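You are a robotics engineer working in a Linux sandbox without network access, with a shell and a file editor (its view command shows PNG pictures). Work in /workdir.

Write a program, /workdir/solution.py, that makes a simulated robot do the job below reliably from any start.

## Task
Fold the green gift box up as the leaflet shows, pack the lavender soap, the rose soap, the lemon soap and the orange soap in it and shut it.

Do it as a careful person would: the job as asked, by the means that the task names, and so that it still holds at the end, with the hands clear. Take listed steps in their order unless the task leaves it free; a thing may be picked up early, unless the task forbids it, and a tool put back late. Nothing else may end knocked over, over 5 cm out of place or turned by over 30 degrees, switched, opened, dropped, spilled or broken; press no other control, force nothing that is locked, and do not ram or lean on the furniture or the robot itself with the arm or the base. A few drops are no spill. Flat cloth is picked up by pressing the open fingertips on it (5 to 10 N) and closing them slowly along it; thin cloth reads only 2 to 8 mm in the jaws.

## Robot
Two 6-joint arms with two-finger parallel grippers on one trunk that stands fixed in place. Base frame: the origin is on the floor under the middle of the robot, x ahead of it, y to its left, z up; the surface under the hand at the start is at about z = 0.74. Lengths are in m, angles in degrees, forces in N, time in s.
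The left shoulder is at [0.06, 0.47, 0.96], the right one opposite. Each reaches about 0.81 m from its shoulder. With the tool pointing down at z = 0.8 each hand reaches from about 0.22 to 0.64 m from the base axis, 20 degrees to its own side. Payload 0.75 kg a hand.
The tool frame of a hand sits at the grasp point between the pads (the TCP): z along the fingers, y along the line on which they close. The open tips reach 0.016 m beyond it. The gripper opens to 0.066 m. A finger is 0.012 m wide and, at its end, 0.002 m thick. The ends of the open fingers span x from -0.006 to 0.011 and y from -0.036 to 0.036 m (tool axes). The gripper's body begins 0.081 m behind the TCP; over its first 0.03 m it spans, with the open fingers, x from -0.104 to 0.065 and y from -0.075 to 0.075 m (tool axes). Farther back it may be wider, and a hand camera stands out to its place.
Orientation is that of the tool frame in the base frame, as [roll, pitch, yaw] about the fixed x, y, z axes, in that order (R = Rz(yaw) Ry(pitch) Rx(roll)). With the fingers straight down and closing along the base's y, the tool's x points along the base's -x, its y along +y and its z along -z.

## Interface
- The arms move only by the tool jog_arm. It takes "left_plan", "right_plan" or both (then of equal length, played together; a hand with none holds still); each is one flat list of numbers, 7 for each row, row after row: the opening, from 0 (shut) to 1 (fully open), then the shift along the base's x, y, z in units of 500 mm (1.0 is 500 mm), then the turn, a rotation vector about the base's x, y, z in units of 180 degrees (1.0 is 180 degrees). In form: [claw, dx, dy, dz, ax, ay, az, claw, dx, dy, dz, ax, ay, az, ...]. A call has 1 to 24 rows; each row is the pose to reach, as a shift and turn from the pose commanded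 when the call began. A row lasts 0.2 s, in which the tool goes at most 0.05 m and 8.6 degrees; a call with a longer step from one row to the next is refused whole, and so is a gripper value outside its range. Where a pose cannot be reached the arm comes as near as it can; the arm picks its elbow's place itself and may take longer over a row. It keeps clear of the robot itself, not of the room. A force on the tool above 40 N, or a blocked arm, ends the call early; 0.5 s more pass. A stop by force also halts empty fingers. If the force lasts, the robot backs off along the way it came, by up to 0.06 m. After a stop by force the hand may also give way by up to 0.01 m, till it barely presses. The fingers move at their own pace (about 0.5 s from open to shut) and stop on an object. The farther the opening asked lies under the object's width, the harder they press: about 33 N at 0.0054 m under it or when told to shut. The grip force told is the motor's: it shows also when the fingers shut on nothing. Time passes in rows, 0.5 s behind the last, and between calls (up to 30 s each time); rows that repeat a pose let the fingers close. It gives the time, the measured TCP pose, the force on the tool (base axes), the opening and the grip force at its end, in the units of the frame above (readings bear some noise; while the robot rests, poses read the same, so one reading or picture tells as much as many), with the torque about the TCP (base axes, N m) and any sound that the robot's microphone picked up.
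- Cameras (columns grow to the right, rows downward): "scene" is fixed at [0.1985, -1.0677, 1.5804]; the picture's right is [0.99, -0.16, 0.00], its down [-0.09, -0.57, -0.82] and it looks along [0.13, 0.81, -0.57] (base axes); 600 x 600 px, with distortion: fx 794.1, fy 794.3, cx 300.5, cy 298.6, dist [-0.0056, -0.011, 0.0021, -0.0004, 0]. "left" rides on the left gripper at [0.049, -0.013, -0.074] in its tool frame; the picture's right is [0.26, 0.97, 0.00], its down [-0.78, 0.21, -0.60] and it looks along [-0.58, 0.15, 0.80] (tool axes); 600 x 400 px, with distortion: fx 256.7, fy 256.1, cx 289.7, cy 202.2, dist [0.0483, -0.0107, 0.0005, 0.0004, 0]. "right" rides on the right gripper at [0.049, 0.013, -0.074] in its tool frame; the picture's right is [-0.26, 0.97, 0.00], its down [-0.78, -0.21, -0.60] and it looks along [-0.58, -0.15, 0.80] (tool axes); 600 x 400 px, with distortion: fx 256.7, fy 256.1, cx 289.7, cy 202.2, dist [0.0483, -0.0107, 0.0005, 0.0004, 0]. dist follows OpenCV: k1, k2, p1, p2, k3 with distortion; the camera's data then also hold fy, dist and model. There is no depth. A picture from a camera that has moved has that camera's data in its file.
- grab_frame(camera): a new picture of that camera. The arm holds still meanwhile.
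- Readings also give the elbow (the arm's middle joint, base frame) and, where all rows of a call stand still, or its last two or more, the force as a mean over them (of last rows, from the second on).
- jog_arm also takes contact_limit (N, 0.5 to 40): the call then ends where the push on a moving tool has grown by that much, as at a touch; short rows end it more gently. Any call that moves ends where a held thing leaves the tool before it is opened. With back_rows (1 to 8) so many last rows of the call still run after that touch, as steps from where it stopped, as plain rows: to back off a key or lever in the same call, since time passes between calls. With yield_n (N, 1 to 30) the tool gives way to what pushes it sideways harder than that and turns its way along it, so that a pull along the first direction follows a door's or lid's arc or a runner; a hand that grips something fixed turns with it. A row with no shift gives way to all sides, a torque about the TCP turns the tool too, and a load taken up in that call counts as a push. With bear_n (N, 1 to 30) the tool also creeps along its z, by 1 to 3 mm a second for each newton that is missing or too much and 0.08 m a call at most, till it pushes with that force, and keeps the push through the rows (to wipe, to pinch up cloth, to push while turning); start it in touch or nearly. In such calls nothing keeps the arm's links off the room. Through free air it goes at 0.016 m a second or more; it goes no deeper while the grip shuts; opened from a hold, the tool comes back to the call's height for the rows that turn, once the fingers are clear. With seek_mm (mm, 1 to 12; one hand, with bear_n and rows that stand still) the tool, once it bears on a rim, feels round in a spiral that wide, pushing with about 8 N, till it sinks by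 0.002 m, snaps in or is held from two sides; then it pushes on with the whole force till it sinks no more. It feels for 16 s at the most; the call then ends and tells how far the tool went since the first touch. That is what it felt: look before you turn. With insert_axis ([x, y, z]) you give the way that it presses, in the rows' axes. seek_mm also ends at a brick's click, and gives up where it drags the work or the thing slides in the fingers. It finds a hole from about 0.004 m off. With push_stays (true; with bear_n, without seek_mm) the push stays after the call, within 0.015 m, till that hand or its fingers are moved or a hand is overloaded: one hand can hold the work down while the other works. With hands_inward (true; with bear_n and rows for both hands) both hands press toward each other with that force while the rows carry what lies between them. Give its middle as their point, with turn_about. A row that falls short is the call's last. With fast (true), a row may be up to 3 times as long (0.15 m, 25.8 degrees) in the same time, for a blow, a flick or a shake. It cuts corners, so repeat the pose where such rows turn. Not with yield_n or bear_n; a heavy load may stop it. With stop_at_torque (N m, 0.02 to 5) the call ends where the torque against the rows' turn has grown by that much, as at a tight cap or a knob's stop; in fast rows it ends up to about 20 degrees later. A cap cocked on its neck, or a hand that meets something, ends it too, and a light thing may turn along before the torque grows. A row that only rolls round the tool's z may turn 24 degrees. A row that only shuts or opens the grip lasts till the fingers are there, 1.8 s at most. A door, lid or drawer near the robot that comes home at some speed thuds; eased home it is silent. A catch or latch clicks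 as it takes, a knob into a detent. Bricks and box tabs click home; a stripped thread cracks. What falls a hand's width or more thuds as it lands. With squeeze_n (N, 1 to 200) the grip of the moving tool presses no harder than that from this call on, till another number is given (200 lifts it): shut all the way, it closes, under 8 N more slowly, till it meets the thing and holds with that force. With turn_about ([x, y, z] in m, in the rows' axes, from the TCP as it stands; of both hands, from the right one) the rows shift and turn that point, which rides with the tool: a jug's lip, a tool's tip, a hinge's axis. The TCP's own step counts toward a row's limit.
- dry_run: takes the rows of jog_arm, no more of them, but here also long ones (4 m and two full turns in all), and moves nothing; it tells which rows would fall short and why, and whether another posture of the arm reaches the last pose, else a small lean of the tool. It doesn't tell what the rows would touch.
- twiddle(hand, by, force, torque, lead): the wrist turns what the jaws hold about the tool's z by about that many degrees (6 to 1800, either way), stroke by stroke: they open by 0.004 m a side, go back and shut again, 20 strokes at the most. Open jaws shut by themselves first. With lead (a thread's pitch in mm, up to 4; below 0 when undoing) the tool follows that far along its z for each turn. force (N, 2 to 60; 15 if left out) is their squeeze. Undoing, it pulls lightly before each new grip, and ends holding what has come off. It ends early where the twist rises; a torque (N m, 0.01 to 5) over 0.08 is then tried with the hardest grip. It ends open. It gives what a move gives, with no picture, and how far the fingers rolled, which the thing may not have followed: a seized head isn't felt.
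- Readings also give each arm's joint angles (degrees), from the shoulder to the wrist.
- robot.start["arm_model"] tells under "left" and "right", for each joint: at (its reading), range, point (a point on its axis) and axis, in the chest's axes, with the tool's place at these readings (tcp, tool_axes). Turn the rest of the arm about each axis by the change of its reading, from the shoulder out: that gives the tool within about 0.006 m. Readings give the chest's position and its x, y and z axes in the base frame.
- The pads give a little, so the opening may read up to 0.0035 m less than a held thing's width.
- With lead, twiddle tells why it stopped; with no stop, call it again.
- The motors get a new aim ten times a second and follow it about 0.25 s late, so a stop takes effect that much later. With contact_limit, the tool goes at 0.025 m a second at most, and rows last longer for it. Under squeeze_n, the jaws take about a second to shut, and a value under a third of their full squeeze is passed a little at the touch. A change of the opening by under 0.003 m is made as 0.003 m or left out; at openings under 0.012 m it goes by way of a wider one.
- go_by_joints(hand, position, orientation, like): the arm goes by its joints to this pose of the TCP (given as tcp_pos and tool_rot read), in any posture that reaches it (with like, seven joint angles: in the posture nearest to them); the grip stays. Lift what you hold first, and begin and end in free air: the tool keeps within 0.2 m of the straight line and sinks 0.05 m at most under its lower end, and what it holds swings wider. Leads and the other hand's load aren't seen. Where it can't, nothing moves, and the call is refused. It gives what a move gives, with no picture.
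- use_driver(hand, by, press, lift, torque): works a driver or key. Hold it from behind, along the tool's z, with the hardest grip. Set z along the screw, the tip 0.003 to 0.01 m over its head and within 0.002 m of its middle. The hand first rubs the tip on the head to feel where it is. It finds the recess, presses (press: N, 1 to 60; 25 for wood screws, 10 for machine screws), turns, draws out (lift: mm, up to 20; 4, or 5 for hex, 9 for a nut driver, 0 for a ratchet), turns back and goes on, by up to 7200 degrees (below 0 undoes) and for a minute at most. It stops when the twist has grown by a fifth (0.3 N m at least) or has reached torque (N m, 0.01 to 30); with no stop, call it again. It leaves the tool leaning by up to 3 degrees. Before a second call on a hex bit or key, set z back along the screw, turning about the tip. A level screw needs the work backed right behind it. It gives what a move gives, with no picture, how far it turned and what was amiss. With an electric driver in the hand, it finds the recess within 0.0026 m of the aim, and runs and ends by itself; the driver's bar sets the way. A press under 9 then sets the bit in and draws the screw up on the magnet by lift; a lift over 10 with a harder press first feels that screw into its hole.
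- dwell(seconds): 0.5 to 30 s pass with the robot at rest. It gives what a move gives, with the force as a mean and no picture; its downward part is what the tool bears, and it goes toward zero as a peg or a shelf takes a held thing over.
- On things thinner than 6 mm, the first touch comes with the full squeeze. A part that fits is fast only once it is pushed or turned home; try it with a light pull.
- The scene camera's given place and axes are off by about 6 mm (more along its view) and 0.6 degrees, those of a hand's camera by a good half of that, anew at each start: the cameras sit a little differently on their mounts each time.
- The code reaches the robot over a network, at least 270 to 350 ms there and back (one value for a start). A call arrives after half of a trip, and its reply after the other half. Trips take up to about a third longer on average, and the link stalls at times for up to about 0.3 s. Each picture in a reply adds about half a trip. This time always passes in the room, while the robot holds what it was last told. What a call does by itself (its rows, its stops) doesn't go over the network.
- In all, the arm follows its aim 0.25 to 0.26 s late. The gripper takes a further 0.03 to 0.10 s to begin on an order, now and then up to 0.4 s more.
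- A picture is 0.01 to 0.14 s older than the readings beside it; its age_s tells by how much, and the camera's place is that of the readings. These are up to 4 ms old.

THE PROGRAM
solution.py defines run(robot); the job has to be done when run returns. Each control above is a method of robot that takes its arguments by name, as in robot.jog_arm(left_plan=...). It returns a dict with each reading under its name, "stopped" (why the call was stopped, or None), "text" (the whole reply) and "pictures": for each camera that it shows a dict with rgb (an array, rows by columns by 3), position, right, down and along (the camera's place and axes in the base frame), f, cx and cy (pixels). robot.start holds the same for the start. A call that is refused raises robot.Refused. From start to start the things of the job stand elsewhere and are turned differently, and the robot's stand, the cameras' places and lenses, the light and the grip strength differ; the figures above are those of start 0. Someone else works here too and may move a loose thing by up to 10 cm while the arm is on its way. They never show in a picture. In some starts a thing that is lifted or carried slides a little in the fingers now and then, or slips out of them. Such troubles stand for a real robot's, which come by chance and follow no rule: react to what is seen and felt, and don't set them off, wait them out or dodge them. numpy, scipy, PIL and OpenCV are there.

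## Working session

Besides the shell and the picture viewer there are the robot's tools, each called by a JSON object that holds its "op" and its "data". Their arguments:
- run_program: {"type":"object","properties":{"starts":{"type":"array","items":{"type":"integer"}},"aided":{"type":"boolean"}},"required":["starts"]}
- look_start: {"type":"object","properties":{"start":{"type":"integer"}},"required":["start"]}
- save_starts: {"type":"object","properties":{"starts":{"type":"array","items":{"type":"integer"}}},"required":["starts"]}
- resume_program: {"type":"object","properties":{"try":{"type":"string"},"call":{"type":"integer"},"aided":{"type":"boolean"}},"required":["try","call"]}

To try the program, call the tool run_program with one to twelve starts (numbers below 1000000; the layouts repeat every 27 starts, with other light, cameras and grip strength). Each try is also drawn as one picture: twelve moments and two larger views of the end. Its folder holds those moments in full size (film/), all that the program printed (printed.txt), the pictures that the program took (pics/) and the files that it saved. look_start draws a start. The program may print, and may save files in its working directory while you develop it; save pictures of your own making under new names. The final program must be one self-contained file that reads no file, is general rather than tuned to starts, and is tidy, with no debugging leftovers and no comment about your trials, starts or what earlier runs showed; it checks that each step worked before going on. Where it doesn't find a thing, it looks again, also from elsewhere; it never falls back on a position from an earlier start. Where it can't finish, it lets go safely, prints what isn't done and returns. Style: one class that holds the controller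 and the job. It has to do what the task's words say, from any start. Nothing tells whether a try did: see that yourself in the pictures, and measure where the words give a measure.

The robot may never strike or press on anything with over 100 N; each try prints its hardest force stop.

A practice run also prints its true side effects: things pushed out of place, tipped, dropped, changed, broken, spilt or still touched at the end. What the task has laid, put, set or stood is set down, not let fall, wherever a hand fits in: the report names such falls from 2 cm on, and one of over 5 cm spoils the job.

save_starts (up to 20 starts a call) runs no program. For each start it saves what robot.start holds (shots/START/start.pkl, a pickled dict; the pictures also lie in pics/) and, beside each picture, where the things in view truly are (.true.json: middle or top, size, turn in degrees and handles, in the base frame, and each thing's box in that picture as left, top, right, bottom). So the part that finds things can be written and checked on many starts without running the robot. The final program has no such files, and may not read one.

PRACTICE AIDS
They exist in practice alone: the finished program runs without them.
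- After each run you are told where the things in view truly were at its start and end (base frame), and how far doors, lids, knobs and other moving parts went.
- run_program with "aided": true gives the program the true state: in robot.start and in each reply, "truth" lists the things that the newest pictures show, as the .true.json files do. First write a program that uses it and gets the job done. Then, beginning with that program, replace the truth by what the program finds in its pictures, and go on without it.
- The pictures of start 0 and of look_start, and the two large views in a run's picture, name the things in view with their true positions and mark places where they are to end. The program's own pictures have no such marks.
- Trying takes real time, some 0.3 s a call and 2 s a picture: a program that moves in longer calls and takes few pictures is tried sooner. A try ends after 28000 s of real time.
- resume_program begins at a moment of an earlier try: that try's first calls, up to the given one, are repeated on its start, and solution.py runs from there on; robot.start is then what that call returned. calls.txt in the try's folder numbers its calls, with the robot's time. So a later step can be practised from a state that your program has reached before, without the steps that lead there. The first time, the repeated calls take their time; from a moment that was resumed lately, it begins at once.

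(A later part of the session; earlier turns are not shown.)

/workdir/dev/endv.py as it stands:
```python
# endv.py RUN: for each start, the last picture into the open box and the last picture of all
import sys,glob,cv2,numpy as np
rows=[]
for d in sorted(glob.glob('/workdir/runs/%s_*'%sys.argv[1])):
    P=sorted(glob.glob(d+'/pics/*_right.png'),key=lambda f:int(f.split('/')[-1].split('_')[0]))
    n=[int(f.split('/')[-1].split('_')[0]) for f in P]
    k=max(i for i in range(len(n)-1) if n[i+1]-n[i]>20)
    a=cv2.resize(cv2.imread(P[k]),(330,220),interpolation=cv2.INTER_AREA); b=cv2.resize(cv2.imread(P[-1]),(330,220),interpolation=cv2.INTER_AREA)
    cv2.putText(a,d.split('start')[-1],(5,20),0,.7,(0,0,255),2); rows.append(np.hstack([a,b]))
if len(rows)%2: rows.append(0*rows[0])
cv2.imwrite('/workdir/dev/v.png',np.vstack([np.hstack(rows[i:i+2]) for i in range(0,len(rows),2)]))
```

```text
truly, at the start (base frame, m): green gift box middle [0.38, 0.206, 0.741], turned -3.0 degrees; lavender soap middle [0.336, -0.124, 0.749], turned 105.0 degrees; green gift box inside top [0.38, 0.207, 0.743], turned -3.0 degrees; rose soap middle [0.503, -0.165, 0.749], turned -127.0 degrees; lemon soap middle [0.514, 0.031, 0.749], turned 11.0 degrees; orange soap middle [0.521, -0.043, 0.749], turned 28.0 degrees; green gift box front wall middle [0.375, 0.105, 0.741], turned to -0.0 degrees (shut 90.0, open 0.0); green gift box left front ear middle [0.264, 0.109, 0.741], turned to -0.0 degrees (shut 90.0, open 0.0); green gift box left side middle [0.269, 0.211, 0.741], turned to 0.0 degrees (shut 90.0, open 0.0); green gift box wall top middle [0.373, 0.078, 0.741], turned to -0.0 degrees (shut 90.0, open 0.0); green gift box inner wall middle [0.372, 0.051, 0.741], turned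 to 0.0 degrees (shut 90.0, open 0.0); green gift box left back ear middle [0.275, 0.311, 0.741], turned to 0.0 degrees (shut 90.0, open 0.0); green gift box back wall middle [0.385, 0.306, 0.741], turned to -0.0 degrees (shut 90.0, open 0.0); green gift box right front ear middle [0.485, 0.098, 0.741], turned to -0.0 degrees (shut 90.0, open 0.0); green gift box right side middle [0.49, 0.2, 0.741], turned to 0.0 degrees (shut 90.0, open 0.0); green gift box right back ear middle [0.495, 0.3, 0.741], turned to 0.0 degrees (shut 90.0, open 0.0)
truly, at the end (base frame, m): green gift box middle [0.363, -0.029, 0.741], turned 6.0 degrees; green gift box wall top middle [0.371, -0.102, 0.79], turned to 85.1 degrees (shut 90.0, open 0.0); green gift box front wall middle [0.372, -0.106, 0.766], turned to 89.4 degrees (shut 90.0, open 0.0); green gift box inner wall middle [0.371, -0.098, 0.766], turned to 94.0 degrees (shut 90.0, open 0.0); green gift box lid flap middle [0.37, -0.094, 0.767], turned to 86.1 degrees (shut 90.0, open 0.0); green gift box lid middle [0.362, -0.022, 0.788], turned to 93.7 degrees (shut 90.0, open 0.0); green gift box left lid wing middle [0.283, -0.034, 0.77], turned to 95.8 degrees (shut 90.0, open 0.0); green gift box left side middle [0.277, -0.039, 0.766], turned to 89.4 degrees (shut 90.0, open 0.0); green gift box back wall middle [0.355, 0.048, 0.766], turned to 87.5 degrees (shut 90.0, open 0.0); green gift box right side middle [0.449, -0.02, 0.766], turned to 89.5 degrees (shut 90.0, open 0.0)
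truly, parts that move: green gift box front wall turns from 90 (shut) to 0 (open) degrees: -0 at the start, -0 to 92.6 on the way, 89.4 at the end; green gift box left front ear turns from 90 (shut) to 0 (open) degrees: -0 at the start, -11.1 to 142.4 on the way, 89.6 at the end; green gift box left side turns from 90 (shut) to 0 (open) degrees: 0 at the start, 0 to 139.8 on the way, 89.4 at the end; green gift box wall top turns from 90 (shut) to 0 (open) degrees: -0 at the start, -0.1 to 94.1 on the way, 85.1 at the end; green gift box inner wall turns from 90 (shut) to 0 (open) degrees: 0 at the start, 0 to 111.9 on the way, 94 at the end; green gift box left back ear turns from 90 (shut) to 0 (open) degrees: 0 at the start, -11 to 148.6 on the way, 89.4 at the end; green gift box back wall turns from 90 (shut) to 0 (open) degrees: -0 at the start, -1 to 91.5 on the way, 87.5 at the end; green gift box right front ear turns from 90 (shut) to 0 (open) degrees: -0 at the start, -7.1 to 147.6 on the way, 89.6 at the end
The box is folded, packed and shut.

start 195: the program ran to its end; ended at 1241 s after 543 calls; force stops 0; side effects: none; picture: runs/067_start195/film.png
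truly, at the start (base frame, m): green gift box middle [0.349, 0.046, 0.741], turned 38.0 degrees; lavender soap middle [0.301, -0.197, 0.749], turned 104.0 degrees; green gift box inside top [0.348, 0.047, 0.743], turned 38.0 degrees; rose soap middle [0.305, -0.28, 0.749], turned -36.0 degrees; lemon soap middle [0.445, -0.238, 0.749], turned -160.0 degrees; orange soap middle [0.426, -0.342, 0.749], turned -18.0 degrees; green gift box left side middle [0.262, -0.023, 0.741], turned to 0.0 degrees (shut 90.0, open 0.0); green gift box left front ear middle [0.326, -0.103, 0.741], turned to -0.0 degrees (shut 90.0, open 0.0); green gift box left back ear middle [0.2, 0.056, 0.741], turned to 0.0 degrees (shut 90.0, open 0.0); green gift box front wall middle [0.412, -0.033, 0.741], turned to -0.0 degrees (shut 90.0, open 0.0); green gift box wall top middle [0.429, -0.055, 0.741], turned to -0.0 degrees (shut 90.0, open 0.0); green gift box back wall middle [0.286, 0.125, 0.741], turned to -0.0 degrees (shut 90.0, open 0.0); green gift box inner wall middle [0.445, -0.076, 0.741], turned to 0.0 degrees (shut 90.0, open 0.0); green gift box right side middle [0.436, 0.115, 0.741], turned to 0.0 degrees (shut 90.0, open 0.0); green gift box right front ear middle [0.499, 0.034, 0.741], turned to -0.0 degrees (shut 90.0, open 0.0); green gift box left lid wing middle [0.147, 0.14, 0.741], turned to 0.0 degrees (shut 90.0, open 0.0)
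truly, at the end (base frame, m): green gift box middle [0.364, -0.032, 0.741], turned 7.0 degrees; green gift box wall top middle [0.373, -0.105, 0.79], turned to 83.9 degrees (shut 90.0, open 0.0); green gift box front wall middle [0.373, -0.108, 0.766], turned to 89.4 degrees (shut 90.0, open 0.0); green gift box lid flap middle [0.372, -0.097, 0.768], turned to 86.5 degrees (shut 90.0, open 0.0); green gift box inner wall middle [0.372, -0.101, 0.767], turned to 95.2 degrees (shut 90.0, open 0.0); green gift box lid middle [0.363, -0.025, 0.789], turned to 93.2 degrees (shut 90.0, open 0.0); green gift box left lid wing middle [0.284, -0.037, 0.77], turned to 95.2 degrees (shut 90.0, open 0.0); green gift box left side middle [0.278, -0.042, 0.766], turned to 90.6 degrees (shut 90.0, open 0.0); green gift box right side middle [0.45, -0.022, 0.766], turned to 91.3 degrees (shut 90.0, open 0.0); green gift box back wall middle [0.355, 0.045, 0.766], turned to 87.5 degrees (shut 90.0, open 0.0); leaflet middle [0.644, -0.039, 0.873], turned -76.0 degrees
truly, parts that move: green gift box left side turns from 90 (shut) to 0 (open) degrees: 0 at the start, 0 to 139.5 on the way, 90.6 at the end; green gift box left front ear turns from 90 (shut) to 0 (open) degrees: -0 at the start, -0.7 to 143.1 on the way, 89.6 at the end; green gift box left back ear turns from 90 (shut) to 0 (open) degrees: 0 at the start, -10.3 to 148.6 on the way, 89.5 at the end; green gift box front wall turns from 90 (shut) to 0 (open) degrees: -0 at the start, -0 to 92.7 on the way, 89.4 at the end; green gift box wall top turns from 90 (shut) to 0 (open) degrees: -0 at the start, -0.1 to 94.2 on the way, 83.9 at the end; green gift box back wall turns from 90 (shut) to 0 (open) degrees: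 -0 at the start, -1 to 91.6 on the way, 87.5 at the end; green gift box inner wall turns from 90 (shut) to 0 (open) degrees: 0 at the start, 0 to 111.2 on the way, 95.2 at the end; green gift box right side turns from 90 (shut) to 0 (open) degrees: 0 at the start, 0 to 136.5 on the way, 91.3 at the end
Trying to lay the soaps aside: the lemon soap is not between the fingers
The box is folded, packed and shut.

start 196: the program ran to its end; ended at 1357 s after 595 calls; force stops 0; side effects: none; picture: runs/067_start196/film.png
truly, at the start (base frame, m): green gift box middle [0.328, 0.01, 0.741], turned -23.0 degrees; lavender soap middle [0.302, -0.336, 0.749], turned -40.0 degrees; green gift box inside top [0.329, 0.012, 0.743], turned -23.0 degrees; rose soap middle [0.541, -0.19, 0.749], turned -144.0 degrees; lemon soap middle [0.372, -0.245, 0.749], turned -47.0 degrees; orange soap middle [0.435, -0.343, 0.749], turned -50.0 degrees; green gift box front wall middle [0.288, -0.082, 0.741], turned to -0.0 degrees (shut 90.0, open 0.0); green gift box left side middle [0.227, 0.054, 0.741], turned to 0.0 degrees (shut 90.0, open 0.0); green gift box wall top middle [0.278, -0.108, 0.741], turned to -0.0 degrees (shut 90.0, open 0.0); green gift box inner wall middle [0.267, -0.132, 0.741], turned to 0.0 degrees (shut 90.0, open 0.0); green gift box back wall middle [0.368, 0.103, 0.741], turned to -0.0 degrees (shut 90.0, open 0.0); green gift box right side middle [0.43, -0.034, 0.741], turned to 0.0 degrees (shut 90.0, open 0.0); green gift box right front ear middle [0.389, -0.128, 0.741], turned to -0.0 degrees (shut 90.0, open 0.0); green gift box left back ear middle [0.267, 0.146, 0.741], turned to 0.0 degrees (shut 90.0, open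 0.0); green gift box right back ear middle [0.47, 0.058, 0.741], turned to 0.0 degrees (shut 90.0, open 0.0); green gift box lid middle [0.406, 0.19, 0.741], turned to 0.0 degrees (shut 90.0, open 0.0)
truly, at the end (base frame, m): green gift box middle [0.363, -0.042, 0.741], turned 7.0 degrees; green gift box wall top middle [0.371, -0.115, 0.79], turned to 84.4 degrees (shut 90.0, open 0.0); green gift box front wall middle [0.372, -0.118, 0.766], turned to 89.4 degrees (shut 90.0, open 0.0); green gift box inner wall middle [0.371, -0.111, 0.767], turned to 94.8 degrees (shut 90.0, open 0.0); green gift box lid flap middle [0.37, -0.107, 0.767], turned to 86.0 degrees (shut 90.0, open 0.0); green gift box lid middle [0.362, -0.035, 0.788], turned to 93.7 degrees (shut 90.0, open 0.0); green gift box left lid wing middle [0.282, -0.047, 0.77], turned to 93.0 degrees (shut 90.0, open 0.0); green gift box left side middle [0.277, -0.052, 0.766], turned to 89.6 degrees (shut 90.0, open 0.0); green gift box right side middle [0.449, -0.032, 0.766], turned to 89.6 degrees (shut 90.0, open 0.0); green gift box back wall middle [0.354, 0.035, 0.766], turned to 87.5 degrees (shut 90.0, open 0.0); leaflet middle [0.66, 0.133, 0.873], turned -86.0 degrees
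truly, parts that move: green gift box front wall turns from 90 (shut) to 0 (open) degrees: -0 at the start, -0 to 91.6 on the way, 89.4 at the end; green gift box left side turns from 90 (shut) to 0 (open) degrees: 0 at the start, 0 to 144.5 on the way, 89.6 at the end; green gift box wall top turns from 90 (shut) to 0 (open) degrees: -0 at the start, -0.1 to 94.2 on the way, 84.4 at the end; green gift box inner wall turns from 90 (shut) to 0 (open) degrees: 0 at the start, 0 to 111.8 on the way, 94.8 at the end; green gift box back wall turns from 90 (shut) to 0 (open) degrees: -0 at the start, -1 to 91.6 on the way, 87.5 at the end; green gift box right side turns from 90 (shut) to 0 (open) degrees: 0 at the start, 0 to 137.4 on the way, 89.6 at the end; green gift box right front ear turns from 90 (shut) to 0 (open) degrees: -0 at the start, -6 to 145.6 on the way, 89.6 at the end; green gift box left back ear turns from 90 (shut) to 0 (open) degrees: 0 at the start, -23.3 to 149.4 on the way, 89.4 at the end
Trying to fold the lid flap: stopped in row 3 (right hand): the held thing left the tool; the commanded pose is now the measured one
The box is folded, packed and shut.

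start 197: the program ran to its end; ended at 1247 s after 559 calls; force stops 0; side effects: none; picture: runs/067_start197/film.png
truly, at the start (base frame, m): green gift box middle [0.382, 0.132, 0.741], turned 34.0 degrees; lavender soap middle [0.357, -0.21, 0.749], turned 30.0 degrees; green gift box inside top [0.381, 0.134, 0.743], turned 34.0 degrees; rose soap middle [0.268, -0.091, 0.749], turned -81.0 degrees; lemon soap middle [0.35, -0.103, 0.749], turned -60.0 degrees; orange soap middle [0.52, -0.073, 0.749], turned -91.0 degrees; green gift box left front ear middle [0.347, -0.014, 0.741], turned to -0.0 degrees (shut 90.0, open 0.0); green gift box back wall middle [0.326, 0.216, 0.741], turned to -0.0 degrees (shut 90.0, open 0.0); green gift box inner wall middle [0.468, 0.003, 0.741], turned to 0.0 degrees (shut 90.0, open 0.0); green gift box left back ear middle [0.235, 0.155, 0.741], turned to 0.0 degrees (shut 90.0, open 0.0); green gift box left side middle [0.29, 0.071, 0.741], turned to 0.0 degrees (shut 90.0, open 0.0); green gift box wall top middle [0.453, 0.025, 0.741], turned to -0.0 degrees (shut 90.0, open 0.0); green gift box front wall middle [0.438, 0.048, 0.741], turned to -0.0 degrees (shut 90.0, open 0.0); green gift box lid middle [0.274, 0.296, 0.741], turned to -0.0 degrees (shut 90.0, open 0.0); green gift box right back ear middle [0.419, 0.277, 0.741], turned to 0.0 degrees (shut 90.0, open 0.0); green gift box right side middle [0.474, 0.193, 0.741], turned to 0.0 degrees (shut 90.0, open 0.0)
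truly, at the end (base frame, m): green gift box middle [0.362, -0.038, 0.741], turned 7.0 degrees; green gift box wall top middle [0.372, -0.111, 0.79], turned to 85.2 degrees (shut 90.0, open 0.0); green gift box front wall middle [0.372, -0.114, 0.766], turned to 89.4 degrees (shut 90.0, open 0.0); green gift box inner wall middle [0.371, -0.107, 0.766], turned to 93.9 degrees (shut 90.0, open 0.0); green gift box lid flap middle [0.371, -0.102, 0.766], turned to 85.9 degrees (shut 90.0, open 0.0); green gift box lid middle [0.362, -0.031, 0.788], turned to 93.9 degrees (shut 90.0, open 0.0); green gift box left lid wing middle [0.282, -0.044, 0.769], turned to 94.3 degrees (shut 90.0, open 0.0); green gift box left side middle [0.277, -0.049, 0.766], turned to 91.1 degrees (shut 90.0, open 0.0); green gift box right side middle [0.448, -0.027, 0.766], turned to 91.1 degrees (shut 90.0, open 0.0); green gift box back wall middle [0.353, 0.039, 0.766], turned to 87.5 degrees (shut 90.0, open 0.0)
truly, parts that move: green gift box left front ear turns from 90 (shut) to 0 (open) degrees: -0 at the start, -9.8 to 143.3 on the way, 89.6 at the end; green gift box back wall turns from 90 (shut) to 0 (open) degrees: -0 at the start, -0.9 to 91.1 on the way, 87.5 at the end; green gift box inner wall turns from 90 (shut) to 0 (open) degrees: 0 at the start, 0 to 111.7 on the way, 93.9 at the end; green gift box left back ear turns from 90 (shut) to 0 (open) degrees: 0 at the start, -9.7 to 148.9 on the way, 89.5 at the end; green gift box left side turns from 90 (shut) to 0 (open) degrees: 0 at the start, 0 to 139.2 on the way, 91.1 at the end; green gift box wall top turns from 90 (shut) to 0 (open) degrees: -0 at the start, -0.1 to 94.1 on the way, 85.2 at the end; green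 gift box front wall turns from 90 (shut) to 0 (open) degrees: -0 at the start, -0 to 92.4 on the way, 89.4 at the end; green gift box lid turns from 90 (shut) to 0 (open) degrees: -0 at the start, -0.6 to 93.9 on the way, 93.9 at the end
The box is folded, packed and shut.

start 199: the program ran to its end; ended at 1300 s after 564 calls; force stops 0; side effects: none; picture: runs/067_start199/film.png
truly, at the start (base frame, m): green gift box middle [0.328, 0.134, 0.741], turned 17.0 degrees; lavender soap middle [0.506, -0.202, 0.749], turned 87.0 degrees; green gift box inside top [0.328, 0.136, 0.743], turned 17.0 degrees; rose soap middle [0.447, -0.109, 0.749], turned 4.0 degrees; lemon soap middle [0.379, -0.24, 0.749], turned 135.0 degrees; orange soap middle [0.32, -0.107, 0.749], turned 136.0 degrees; green gift box left side middle [0.222, 0.102, 0.741], turned to 0.0 degrees (shut 90.0, open 0.0); green gift box front wall middle [0.357, 0.038, 0.741], turned to -0.0 degrees (shut 90.0, open 0.0); green gift box left front ear middle [0.252, 0.004, 0.741], turned to -0.0 degrees (shut 90.0, open 0.0); green gift box inner wall middle [0.373, -0.014, 0.741], turned to 0.0 degrees (shut 90.0, open 0.0); green gift box wall top middle [0.365, 0.011, 0.741], turned to -0.0 degrees (shut 90.0, open 0.0); green gift box left back ear middle [0.193, 0.198, 0.741], turned to 0.0 degrees (shut 90.0, open 0.0); green gift box back wall middle [0.299, 0.23, 0.741], turned to -0.0 degrees (shut 90.0, open 0.0); green gift box right side middle [0.434, 0.166, 0.741], turned to 0.0 degrees (shut 90.0, open 0.0); green gift box right front ear middle [0.464, 0.068, 0.741], turned to -0.0 degrees (shut 90.0, open 0.0); green gift box right back ear middle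 [0.405, 0.262, 0.741], turned to 0.0 degrees (shut 90.0, open 0.0)
truly, at the end (base frame, m): green gift box middle [0.366, -0.036, 0.741], turned 8.0 degrees; green gift box wall top middle [0.376, -0.109, 0.79], turned to 84.0 degrees (shut 90.0, open 0.0); green gift box lid flap middle [0.375, -0.101, 0.771], turned to 87.5 degrees (shut 90.0, open 0.0); green gift box front wall middle [0.377, -0.112, 0.766], turned to 89.4 degrees (shut 90.0, open 0.0); green gift box inner wall middle [0.376, -0.105, 0.767], turned to 95.1 degrees (shut 90.0, open 0.0); green gift box lid middle [0.365, -0.029, 0.79], turned to 92.0 degrees (shut 90.0, open 0.0); green gift box left lid wing middle [0.285, -0.044, 0.772], turned to 92.3 degrees (shut 90.0, open 0.0); green gift box left side middle [0.28, -0.048, 0.766], turned to 89.6 degrees (shut 90.0, open 0.0); green gift box right side middle [0.452, -0.024, 0.766], turned to 89.6 degrees (shut 90.0, open 0.0); green gift box back wall middle [0.355, 0.041, 0.766], turned to 87.3 degrees (shut 90.0, open 0.0)
truly, parts that move: green gift box left side turns from 90 (shut) to 0 (open) degrees: 0 at the start, 0 to 137.5 on the way, 89.6 at the end; green gift box front wall turns from 90 (shut) to 0 (open) degrees: -0 at the start, -0 to 93 on the way, 89.4 at the end; green gift box left front ear turns from 90 (shut) to 0 (open) degrees: -0 at the start, -6.1 to 141.1 on the way, 89.6 at the end; green gift box inner wall turns from 90 (shut) to 0 (open) degrees: 0 at the start, 0 to 111.5 on the way, 95.1 at the end; green gift box wall top turns from 90 (shut) to 0 (open) degrees: -0 at the start, -0.1 to 94.1 on the way, 84 at the end; green gift box left back ear turns from 90 (shut) to 0 (open) degrees: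 0 at the start, -6.1 to 148.5 on the way, 89.4 at the end; green gift box back wall turns from 90 (shut) to 0 (open) degrees: -0 at the start, -1.1 to 91.5 on the way, 87.3 at the end; green gift box right side turns from 90 (shut) to 0 (open) degrees: 0 at the start, 0 to 138.1 on the way, 89.6 at the end
Trying to pack the soaps: stopped in row 1 (right hand): the held thing left the tool; the commanded pose is now the measured one
The box is folded, packed and shut.

start 200: the program ran to its end; ended at 1372 s after 620 calls; force stops 0; side effects: none; picture: runs/067_start200/film.png
truly, at the start (base frame, m): green gift box middle [0.364, 0.113, 0.741], turned 29.0 degrees; lavender soap middle [0.396, -0.253, 0.749], turned 30.0 degrees; green gift box inside top [0.364, 0.114, 0.743], turned 29.0 degrees; rose soap middle [0.315, -0.375, 0.749], turned -179.0 degrees; lemon soap middle [0.493, -0.221, 0.749], turned 35.0 degrees; orange soap middle [0.309, -0.295, 0.749], turned 90.0 degrees; green gift box left front ear middle [0.317, -0.03, 0.741], turned to -0.0 degrees (shut 90.0, open 0.0); green gift box left side middle [0.267, 0.059, 0.741], turned to 0.0 degrees (shut 90.0, open 0.0); green gift box front wall middle [0.413, 0.024, 0.741], turned to -0.0 degrees (shut 90.0, open 0.0); green gift box wall top middle [0.426, 0.0, 0.741], turned to -0.0 degrees (shut 90.0, open 0.0); green gift box inner wall middle [0.439, -0.023, 0.741], turned to 0.0 degrees (shut 90.0, open 0.0); green gift box left back ear middle [0.219, 0.147, 0.741], turned to 0.0 degrees (shut 90.0, open 0.0); green gift box back wall middle [0.316, 0.201, 0.741], turned to -0.0 degrees (shut 90.0, open 0.0); green gift box right front ear middle [0.511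, 0.076, 0.741], turned to -0.0 degrees (shut 90.0, open 0.0); green gift box right side middle [0.461, 0.166, 0.741], turned to 0.0 degrees (shut 90.0, open 0.0); green gift box left lid wing middle [0.181, 0.239, 0.741], turned to 0.0 degrees (shut 90.0, open 0.0)
truly, at the end (base frame, m): green gift box middle [0.359, -0.041, 0.741], turned 6.0 degrees; green gift box wall top middle [0.367, -0.114, 0.79], turned to 84.6 degrees (shut 90.0, open 0.0); green gift box front wall middle [0.367, -0.117, 0.766], turned to 89.4 degrees (shut 90.0, open 0.0); green gift box lid flap middle [0.366, -0.106, 0.768], turned to 86.4 degrees (shut 90.0, open 0.0); green gift box inner wall middle [0.366, -0.11, 0.767], turned to 94.5 degrees (shut 90.0, open 0.0); green gift box lid middle [0.359, -0.034, 0.789], turned to 93.3 degrees (shut 90.0, open 0.0); green gift box left lid wing middle [0.278, -0.045, 0.77], turned to 93.7 degrees (shut 90.0, open 0.0); green gift box left side middle [0.273, -0.05, 0.766], turned to 90.5 degrees (shut 90.0, open 0.0); green gift box right side middle [0.445, -0.032, 0.766], turned to 90.2 degrees (shut 90.0, open 0.0); green gift box back wall middle [0.352, 0.036, 0.766], turned to 87.5 degrees (shut 90.0, open 0.0)
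truly, parts that move: green gift box left front ear turns from 90 (shut) to 0 (open) degrees: -0 at the start, -12.4 to 142.6 on the way, 89.6 at the end; green gift box left side turns from 90 (shut) to 0 (open) degrees: 0 at the start, 0 to 140.5 on the way, 90.5 at the end; green gift box front wall turns from 90 (shut) to 0 (open) degrees: -0 at the start, -0 to 92.6 on the way, 89.4 at the end; green gift box wall top turns from 90 (shut) to 0 (open) degrees: -0 at the start, -0.1 to 94.1 on the way, 84.6 at the end; green gift box inner wall turns from 90 (shut) to 0 (open) degrees: 0 at the start, 0 to 111.6 on the way, 94.5 at the end; green gift box left back ear turns from 90 (shut) to 0 (open) degrees: 0 at the start, -12.3 to 146.8 on the way, 89.4 at the end; green gift box back wall turns from 90 (shut) to 0 (open) degrees: -0 at the start, -1 to 91.6 on the way, 87.5 at the end; green gift box right front ear turns from 90 (shut) to 0 (open) degrees: -0 at the start, -6.6 to 145.8 on the way, 89.6 at the end
Trying to fold the right side up: the right side does not come off the table
Trying to fold the right side up: the right side does not come off the table
Trying to pack the soaps: the lavender soap is not between the fingers
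The box is folded, packed and shut.

start 201: the program ran to its end; ended at 1237 s after 554 calls; force stops 0; side effects: none; picture: runs/067_start201/film.png
truly, at the start (base frame, m): green gift box middle [0.468, 0.154, 0.741], turned 3.0 degrees; lavender soap middle [0.336, -0.126, 0.749], turned 48.0 degrees; green gift box inside top [0.468, 0.155, 0.743], turned 3.0 degrees; rose soap middle [0.551, -0.187, 0.749], turned -180.0 degrees; lemon soap middle [0.647, -0.263, 0.749], turned 146.0 degrees; orange soap middle [0.378, -0.258, 0.749], turned 80.0 degrees; green gift box left front ear middle [0.363, 0.045, 0.741], turned to -0.0 degrees (shut 90.0, open 0.0); green gift box left side middle [0.357, 0.147, 0.741], turned to 0.0 degrees (shut 90.0, open 0.0); green gift box front wall middle [0.474, 0.053, 0.741], turned to -0.0 degrees (shut 90.0, open 0.0); green gift box wall top middle [0.475, 0.026, 0.741], turned to -0.0 degrees (shut 90.0, open 0.0); green gift box inner wall middle [0.477, -0.001, 0.741], turned to 0.0 degrees (shut 90.0, open 0.0); green gift box left back ear middle [0.352, 0.247, 0.741], turned to 0.0 degrees (shut 90.0, open 0.0); green gift box back wall middle [0.462, 0.254, 0.741], turned to -0.0 degrees (shut 90.0, open 0.0); green gift box right front ear middle [0.584, 0.058, 0.741], turned to -0.0 degrees (shut 90.0, open 0.0); green gift box left lid wing middle [0.356, 0.347, 0.741], turned to 0.0 degrees (shut 90.0, open 0.0); green gift box right side middle [0.578, 0.16, 0.741], turned to 0.0 degrees (shut 90.0, open 0.0)
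truly, at the end (base frame, m): green gift box middle [0.36, -0.031, 0.741], turned 8.0 degrees; green gift box wall top middle [0.37, -0.104, 0.79], turned to 85.6 degrees (shut 90.0, open 0.0); green gift box lid flap middle [0.369, -0.096, 0.769], turned to 86.7 degrees (shut 90.0, open 0.0); green gift box front wall middle [0.371, -0.107, 0.766], turned to 89.4 degrees (shut 90.0, open 0.0); green gift box inner wall middle [0.37, -0.1, 0.766], turned to 93.5 degrees (shut 90.0, open 0.0); green gift box lid middle [0.359, -0.024, 0.789], turned to 93.0 degrees (shut 90.0, open 0.0); green gift box left lid wing middle [0.28, -0.038, 0.771], turned to 95.9 degrees (shut 90.0, open 0.0); green gift box left side middle [0.274, -0.043, 0.766], turned to 90.5 degrees (shut 90.0, open 0.0); green gift box right side middle [0.445, -0.019, 0.766], turned to 90.6 degrees (shut 90.0, open 0.0); green gift box back wall middle [0.349, 0.046, 0.766], turned to 87.4 degrees (shut 90.0, open 0.0)
truly, parts that move: green gift box left front ear turns from 90 (shut) to 0 (open) degrees: -0 at the start, -8.4 to 144.4 on the way, 89.6 at the end; green gift box left side turns from 90 (shut) to 0 (open) degrees: 0 at the start, 0 to 138.6 on the way, 90.5 at the end; green gift box front wall turns from 90 (shut) to 0 (open) degrees: -0 at the start, -0 to 92.7 on the way, 89.4 at the end; green gift box wall top turns from 90 (shut) to 0 (open) degrees: -0 at the start, -0.1 to 94.1 on the way, 85.6 at the end; green gift box inner wall turns from 90 (shut) to 0 (open) degrees: 0 at the start, 0 to 111.3 on the way, 93.5 at the end; green gift box left back ear turns from 90 (shut) to 0 (open) degrees: 0 at the start, -8.4 to 149.4 on the way, 89.4 at the end; green gift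 box back wall turns from 90 (shut) to 0 (open) degrees: -0 at the start, -1.2 to 91.6 on the way, 87.4 at the end; green gift box right front ear turns from 90 (shut) to 0 (open) degrees: -0 at the start, -7 to 142.9 on the way, 89.6 at the end
The box is folded, packed and shut.

start 202: the program ran to its end; ended at 1402 s after 596 calls; force stops 1, the hardest at 40 N; side effects: none; picture: runs/067_start202/film.png
truly, at the start (base frame, m): green gift box middle [0.327, 0.121, 0.741], turned 9.0 degrees; lavender soap middle [0.442, -0.195, 0.749], turned -93.0 degrees; green gift box inside top [0.326, 0.123, 0.743], turned 9.0 degrees; rose soap middle [0.434, -0.124, 0.749], turned 5.0 degrees; lemon soap middle [0.342, -0.164, 0.749], turned 74.0 degrees; orange soap middle [0.606, -0.077, 0.749], turned 145.0 degrees; green gift box inner wall middle [0.351, -0.032, 0.741], turned to 0.0 degrees (shut 90.0, open 0.0); green gift box back wall middle [0.311, 0.221, 0.741], turned to -0.0 degrees (shut 90.0, open 0.0); green gift box front wall middle [0.342, 0.021, 0.741], turned to -0.0 degrees (shut 90.0, open 0.0); green gift box left side middle [0.217, 0.104, 0.741], turned to 0.0 degrees (shut 90.0, open 0.0); green gift box wall top middle [0.346, -0.006, 0.741], turned to -0.0 degrees (shut 90.0, open 0.0); green gift box right side middle [0.436, 0.138, 0.741], turned to 0.0 degrees (shut 90.0, open 0.0); green gift box left back ear middle [0.202, 0.203, 0.741], turned to 0.0 degrees (shut 90.0, open 0.0); green gift box left front ear middle [0.233, 0.003, 0.741], turned to -0.0 degrees (shut 90.0, open 0.0); green gift box right back ear middle [0.42, 0.237, 0.741], turned to 0.0 degrees (shut 90.0, open 0.0); green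 gift box right front ear middle [0.452, 0.037, 0.741], turned to -0.0 degrees (shut 90.0, open 0.0)
truly, at the end (base frame, m): green gift box middle [0.351, -0.024, 0.741], turned 8.0 degrees; green gift box wall top middle [0.362, -0.097, 0.79], turned to 86.5 degrees (shut 90.0, open 0.0); green gift box front wall middle [0.362, -0.1, 0.766], turned to 89.4 degrees (shut 90.0, open 0.0); green gift box inner wall middle [0.361, -0.093, 0.766], turned to 92.7 degrees (shut 90.0, open 0.0); green gift box lid flap middle [0.36, -0.089, 0.767], turned to 85.9 degrees (shut 90.0, open 0.0); green gift box lid middle [0.35, -0.017, 0.788], turned to 93.8 degrees (shut 90.0, open 0.0); green gift box left lid wing middle [0.271, -0.032, 0.77], turned to 94.9 degrees (shut 90.0, open 0.0); green gift box left side middle [0.265, -0.037, 0.766], turned to 90.0 degrees (shut 90.0, open 0.0); green gift box right side middle [0.437, -0.011, 0.766], turned to 89.6 degrees (shut 90.0, open 0.0); green gift box back wall middle [0.339, 0.053, 0.766], turned to 87.5 degrees (shut 90.0, open 0.0); leaflet middle [0.706, 0.268, 0.873], turned -108.0 degrees
truly, parts that move: green gift box inner wall turns from 90 (shut) to 0 (open) degrees: 0 at the start, 0 to 111.4 on the way, 92.7 at the end; green gift box back wall turns from 90 (shut) to 0 (open) degrees: -0 at the start, -1 to 91.6 on the way, 87.5 at the end; green gift box front wall turns from 90 (shut) to 0 (open) degrees: -0 at the start, -0 to 92.9 on the way, 89.4 at the end; green gift box left side turns from 90 (shut) to 0 (open) degrees: 0 at the start, 0 to 138.2 on the way, 90 at the end; green gift box wall top turns from 90 (shut) to 0 (open) degrees: -0 at the start, -0 to 95 on the way, 86.5 at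 the end; green gift box right side turns from 90 (shut) to 0 (open) degrees: 0 at the start, 0 to 137.7 on the way, 89.6 at the end; green gift box left back ear turns from 90 (shut) to 0 (open) degrees: 0 at the start, -7.6 to 150.9 on the way, 89.4 at the end; green gift box left front ear turns from 90 (shut) to 0 (open) degrees: -0 at the start, -7.6 to 143.6 on the way, 89.6 at the end
Trying to fold the inner wall down: stopped in row 12 (right hand): the held thing left the tool; the commanded pose is now the measured one
Trying to fold the inner wall down: stopped in row 2 (left hand): the force on the tool passed its limit at 40 N (the readings are from after the stop); the commanded pose is now the measured one
The box is folded, packed and shut.

start 203: the program ran to its end; ended at 1274 s after 568 calls; force stops 0; side effects: none; picture: runs/067_start203/film.png
truly, at the start (base frame, m): green gift box middle [0.313, 0.241, 0.741], turned 29.0 degrees; lavender soap middle [0.488, -0.031, 0.749], turned -99.0 degrees; green gift box inside top [0.312, 0.243, 0.743], turned 29.0 degrees; rose soap middle [0.288, -0.115, 0.749], turned 97.0 degrees; lemon soap middle [0.39, -0.048, 0.749], turned -96.0 degrees; orange soap middle [0.47, -0.187, 0.749], turned 144.0 degrees; green gift box front wall middle [0.362, 0.153, 0.741], turned to -0.0 degrees (shut 90.0, open 0.0); green gift box wall top middle [0.375, 0.129, 0.741], turned to -0.0 degrees (shut 90.0, open 0.0); green gift box left front ear middle [0.266, 0.098, 0.741], turned to -0.0 degrees (shut 90.0, open 0.0); green gift box inner wall middle [0.388, 0.105, 0.741], turned to 0.0 degrees (shut 90.0, open 0.0); green gift box left side middle [0.216, 0.188, 0.741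], turned to 0.0 degrees (shut 90.0, open 0.0); green gift box right front ear middle [0.459, 0.205, 0.741], turned to -0.0 degrees (shut 90.0, open 0.0); green gift box right side middle [0.41, 0.295, 0.741], turned to 0.0 degrees (shut 90.0, open 0.0); green gift box back wall middle [0.264, 0.329, 0.741], turned to -0.0 degrees (shut 90.0, open 0.0); green gift box left back ear middle [0.168, 0.275, 0.741], turned to 0.0 degrees (shut 90.0, open 0.0); green gift box right back ear middle [0.361, 0.382, 0.741], turned to 0.0 degrees (shut 90.0, open 0.0)
truly, at the end (base frame, m): green gift box middle [0.357, -0.037, 0.741], turned 7.0 degrees; green gift box wall top middle [0.366, -0.11, 0.79], turned to 84.6 degrees (shut 90.0, open 0.0); green gift box front wall middle [0.367, -0.113, 0.766], turned to 89.4 degrees (shut 90.0, open 0.0); green gift box lid flap middle [0.365, -0.102, 0.768], turned to 86.3 degrees (shut 90.0, open 0.0); green gift box inner wall middle [0.366, -0.106, 0.767], turned to 94.5 degrees (shut 90.0, open 0.0); green gift box lid middle [0.356, -0.03, 0.788], turned to 93.4 degrees (shut 90.0, open 0.0); green gift box left lid wing middle [0.276, -0.043, 0.77], turned to 92.6 degrees (shut 90.0, open 0.0); green gift box left side middle [0.271, -0.048, 0.766], turned to 90.0 degrees (shut 90.0, open 0.0); green gift box right side middle [0.443, -0.027, 0.766], turned to 89.5 degrees (shut 90.0, open 0.0); green gift box back wall middle [0.348, 0.04, 0.766], turned to 87.5 degrees (shut 90.0, open 0.0); leaflet middle [0.641, 0.321, 0.873], turned -96.0 degrees
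truly, parts that move: green gift box front wall turns from 90 (shut) to 0 (open) degrees: -0 at the start, -0 to 92.6 on the way, 89.4 at the end; green gift box wall top turns from 90 (shut) to 0 (open) degrees: -0 at the start, -0.1 to 94.2 on the way, 84.6 at the end; green gift box left front ear turns from 90 (shut) to 0 (open) degrees: -0 at the start, -12.5 to 142.8 on the way, 89.6 at the end; green gift box inner wall turns from 90 (shut) to 0 (open) degrees: 0 at the start, 0 to 111.5 on the way, 94.5 at the end; green gift box left side turns from 90 (shut) to 0 (open) degrees: 0 at the start, 0 to 140.5 on the way, 90 at the end; green gift box right front ear turns from 90 (shut) to 0 (open) degrees: -0 at the start, -4.5 to 146.2 on the way, 89.6 at the end; green gift box right side turns from 90 (shut) to 0 (open) degrees: 0 at the start, 0 to 136.7 on the way, 89.5 at the end; green gift box back wall turns from 90 (shut) to 0 (open) degrees: -0 at the start, -1 to 91.5 on the way, 87.5 at the end
The box is folded, packed and shut.
```

```bash
cd /workdir; for d in runs/066_* runs/067_*; do cmp -s solution.py $d/solution.py || echo differs $d; done; echo "classes: $(grep -c '^class ' solution.py)"; grep -n -E 'open\(|pickle|json|truth|imread|imwrite|self\.note|self\.snap|TODO|debug' solution.py; grep -n '#' solution.py | cut -c1-150; python3 dev/endv.py 067; for d in runs/066_* runs/067_*; do grep -H -E '^(Trying|While|Not done)' $d/printed.txt | sed 's#runs/06._start##; s#/printed.txt##' | cut -c1-125; done
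```

```text
classes: 1
25:# What is estimated from the pictures: the box's x, y and yaw, the errors of the joints' readings and of the cameras' mounts.
31:# Where the hands look down from: x, y, height, heading and lean. The low places serve while the blank lies flat.
39:# Each soap's colour, as the logarithms of its red and blue against its green, and its place in the box.
43:# For the panels that are folded over on the table, by the way they point: the hand that lifts one, with its heading and
44:# lean; the other hand's distance from the crease, its leans and its force; and where the pinned panel is to lie.
49:# How far the tray is rocked back while its lid lies on the table; where it is packed and shut, and with how much slack.
53:# The states in which the front wall, the back wall and the lid may be found after work on them.
186:    # ---------------------------------------------------------------- the arms
337:    # ---------------------------------------------------------------- the pictures
610:    # ---------------------------------------------------------------- the hands at the table
799:    # ---------------------------------------------------------------- the soaps
955:    # ---------------------------------------------------------------- the tray
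1159:            # The tabs stand on the base. Rocking the pinch draws them up off it.
1216:    # ---------------------------------------------------------------- the lid
1292:    # ---------------------------------------------------------------- the job
166:Trying to fold the inner wall down: stopped in row 12 (right hand): the held thing left the tool; the commanded pose is n
171:Trying to lay the soaps aside: the lavender soap is not between the fingers
179:Trying to lay the soaps aside: stopped in row 8 (right hand): the held thing left the tool; the commanded pose is now the
179:While letting go: the soap has slipped out
179:Trying to lay the soaps aside: stopped in row 9 (right hand): the held thing left the tool; the commanded pose is now the
179:While letting go: the soap has slipped out
179:While letting go: the right hand does not reach [483. -60. 910.]
183:Trying to lay the soaps aside: the orange soap is not between the fingers
183:Trying to fold the left side up: the left side does not come off the table
185:Trying to fold the left side up: the left side does not come off the table
185:Trying to fold the inner wall down: stopped in row 12 (right hand): the held thing left the tool; the commanded pose is n
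185:Trying to fold the lid flap: stopped in row 5 (left hand): the force on the tool passed its limit at 41 N (the readings a
185:Trying to fold the lid flap: stopped in row 5 (left hand): the force on the tool passed its limit at 40 N (the readings a
185:Trying to pack the soaps: stopped in row 1 (right hand): the held thing left the tool; the commanded pose is now the meas
185:Trying to pack the soaps: stopped in row 3 (right hand): the held thing left the tool; the commanded pose is now the meas
185:While letting go: the soap has slipped out
187:Trying to fold the right side up: the right side does not come off the table
188:Trying to fold the right side up: stopped in row 9 (right hand): the force on the tool passed its limit at 41 N (the read
188:Trying to fold the left side up: the left side does not come off the table
191:Trying to fold the left side up: the left side does not come off the table
191:Trying to fold the inner wall down: stopped in row 4 (left hand): the force on the tool passed its limit at 40 N (the rea
192:Trying to fold the lid flap: stopped in row 11 (left hand): the force on the tool passed its limit at 45 N (the readings 
195:Trying to lay the soaps aside: the lemon soap is not between the fingers
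196:Trying to fold the lid flap: stopped in row 3 (right hand): the held thing left the tool; the commanded pose is now the m
199:Trying to pack the soaps: stopped in row 1 (right hand): the held thing left the tool; the commanded pose is now the meas
200:Trying to fold the right side up: the right side does not come off the table
200:Trying to fold the right side up: the right side does not come off the table
200:Trying to pack the soaps: the lavender soap is not between the fingers
202:Trying to fold the inner wall down: stopped in row 12 (right hand): the held thing left the tool; the commanded pose is n
202:Trying to fold the inner wall down: stopped in row 2 (left hand): the force on the tool passed its limit at 40 N (the rea
```

View /workdir/dev/v.png

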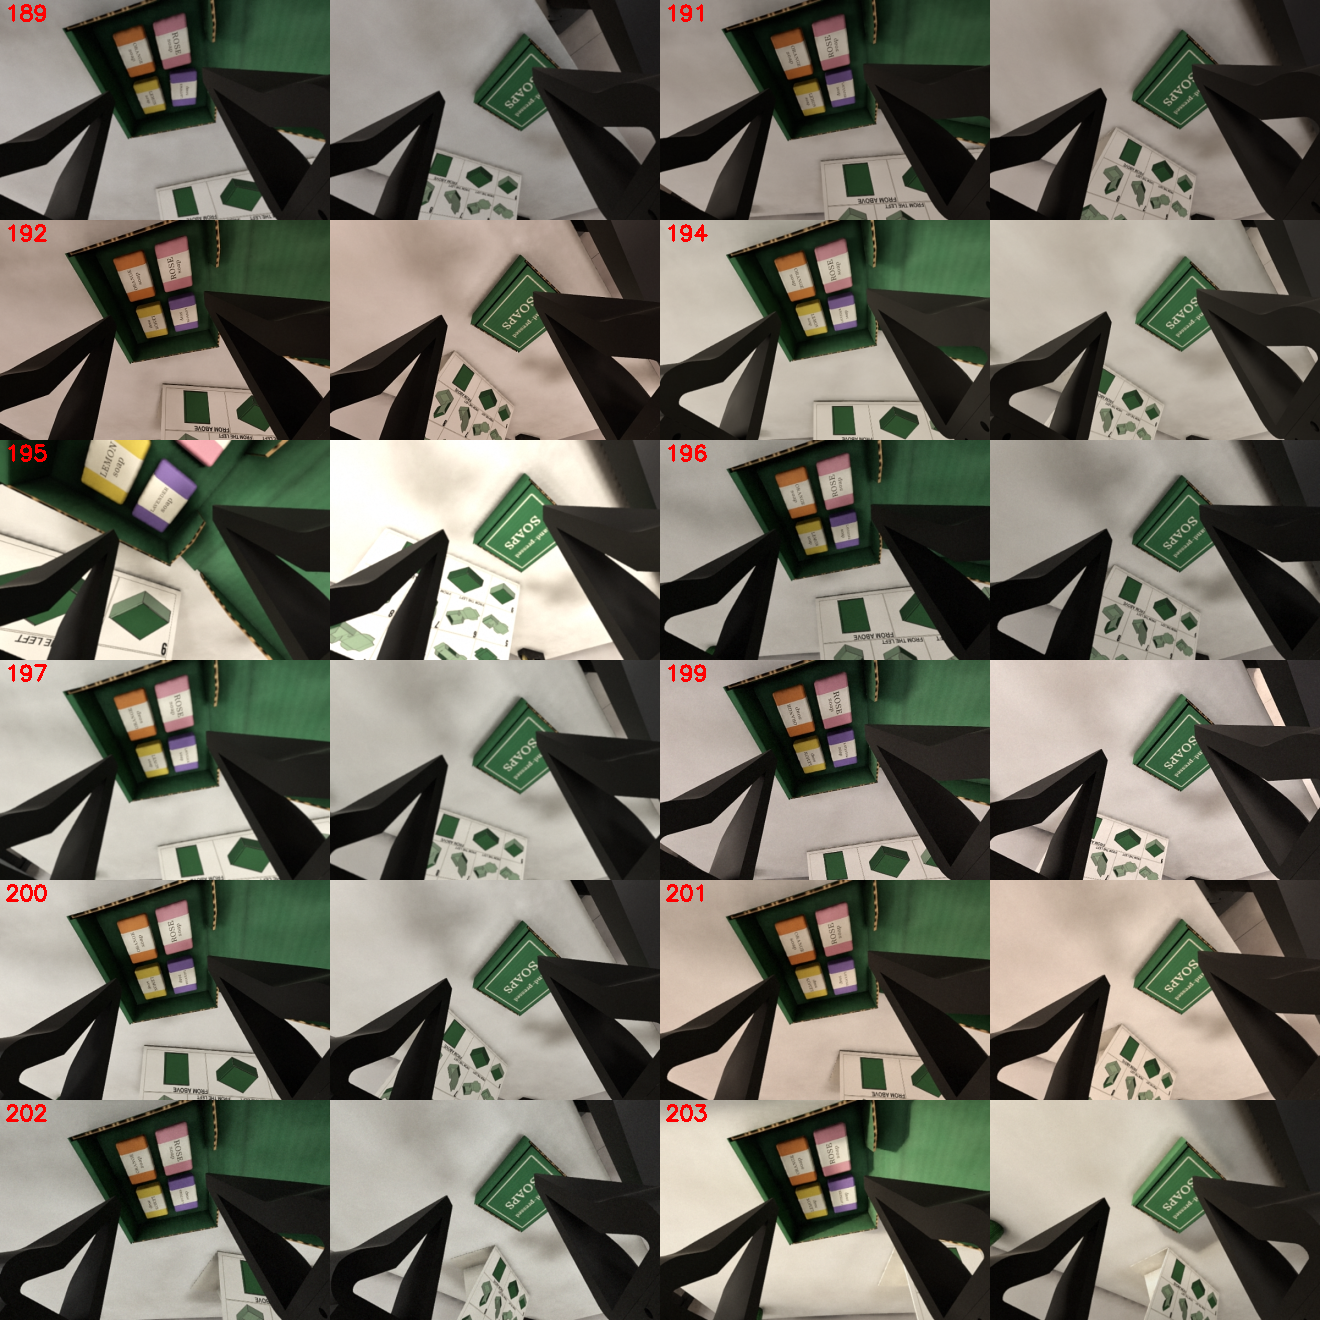

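```bash
cd /workdir; python3 - <<'E'
import glob,cv2,numpy as np
P=sorted(glob.glob('runs/067_start195/pics/*_right.png'),key=lambda f:int(f.split('/')[-1].split('_')[0]))[-6:]
I=[]
for f in P:
    a=cv2.resize(cv2.imread(f),(420,280),interpolation=cv2.INTER_AREA); cv2.putText(a,f.split('/')[-1],(5,20),0,.6,(0,0,255),2); I.append(a)
cv2.imwrite('dev/v2.png',np.vstack([np.hstack(I[:3]),np.hstack(I[3:])]))
E
tail -50 runs/067_start195/calls.txt | tr '\n' ';' | cut -c1-1200
```

```text
494 1131.4 s jog_arm;495 1132.6 s jog_arm;496 1134.9 s jog_arm;497 1136.8 s jog_arm;498 1137.1 s grab_frame;499 1140.7 s jog_arm;500 1141.0 s grab_frame;501 1143.1 s jog_arm;502 1144.5 s jog_arm;503 1146.8 s jog_arm;504 1148.3 s jog_arm;505 1150.8 s jog_arm;506 1151.2 s grab_frame;507 1153.6 s jog_arm;508 1155.9 s jog_arm;509 1157.1 s jog_arm;510 1159.2 s jog_arm;511 1160.7 s jog_arm;512 1161.0 s grab_frame;513 1164.9 s jog_arm;514 1167.5 s jog_arm;515 1167.9 s grab_frame;516 1172.3 s jog_arm;517 1174.6 s jog_arm;518 1177.2 s jog_arm;519 1179.3 s jog_arm;520 1181.4 s jog_arm;521 1182.6 s jog_arm;522 1183.9 s jog_arm;523 1185.0 s jog_arm;524 1186.0 s jog_arm;525 1192.2 s jog_arm;526 1193.6 s jog_arm;527 1195.8 s jog_arm;528 1197.3 s jog_arm;529 1199.7 s jog_arm;530 1202.2 s jog_arm;531 1203.9 s jog_arm;532 1205.6 s jog_arm;533 1206.9 s jog_arm;534 1210.9 s jog_arm;535 1213.9 s jog_arm;536 1215.0 s jog_arm;537 1230.8 s dwell;538 1232.5 s jog_arm;539 1233.6 s jog_arm;540 1235.4 s jog_arm;541 1239.5 s jog_arm;542 1239.9 s grab_frame;543 1240.5 s grab_frame;
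```

View /workdir/dev/v2.png

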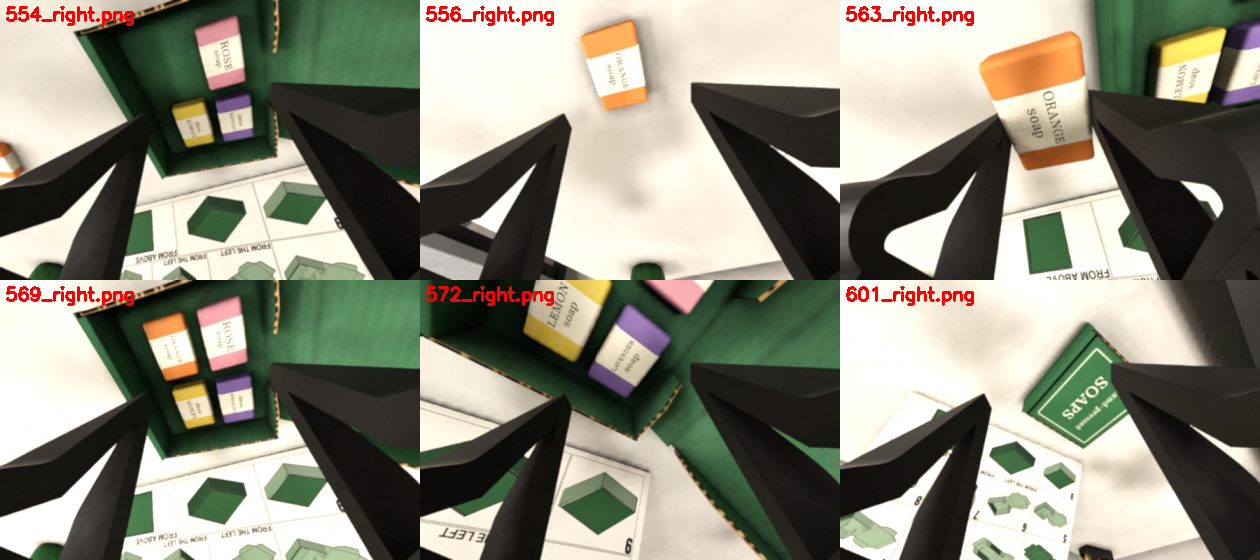

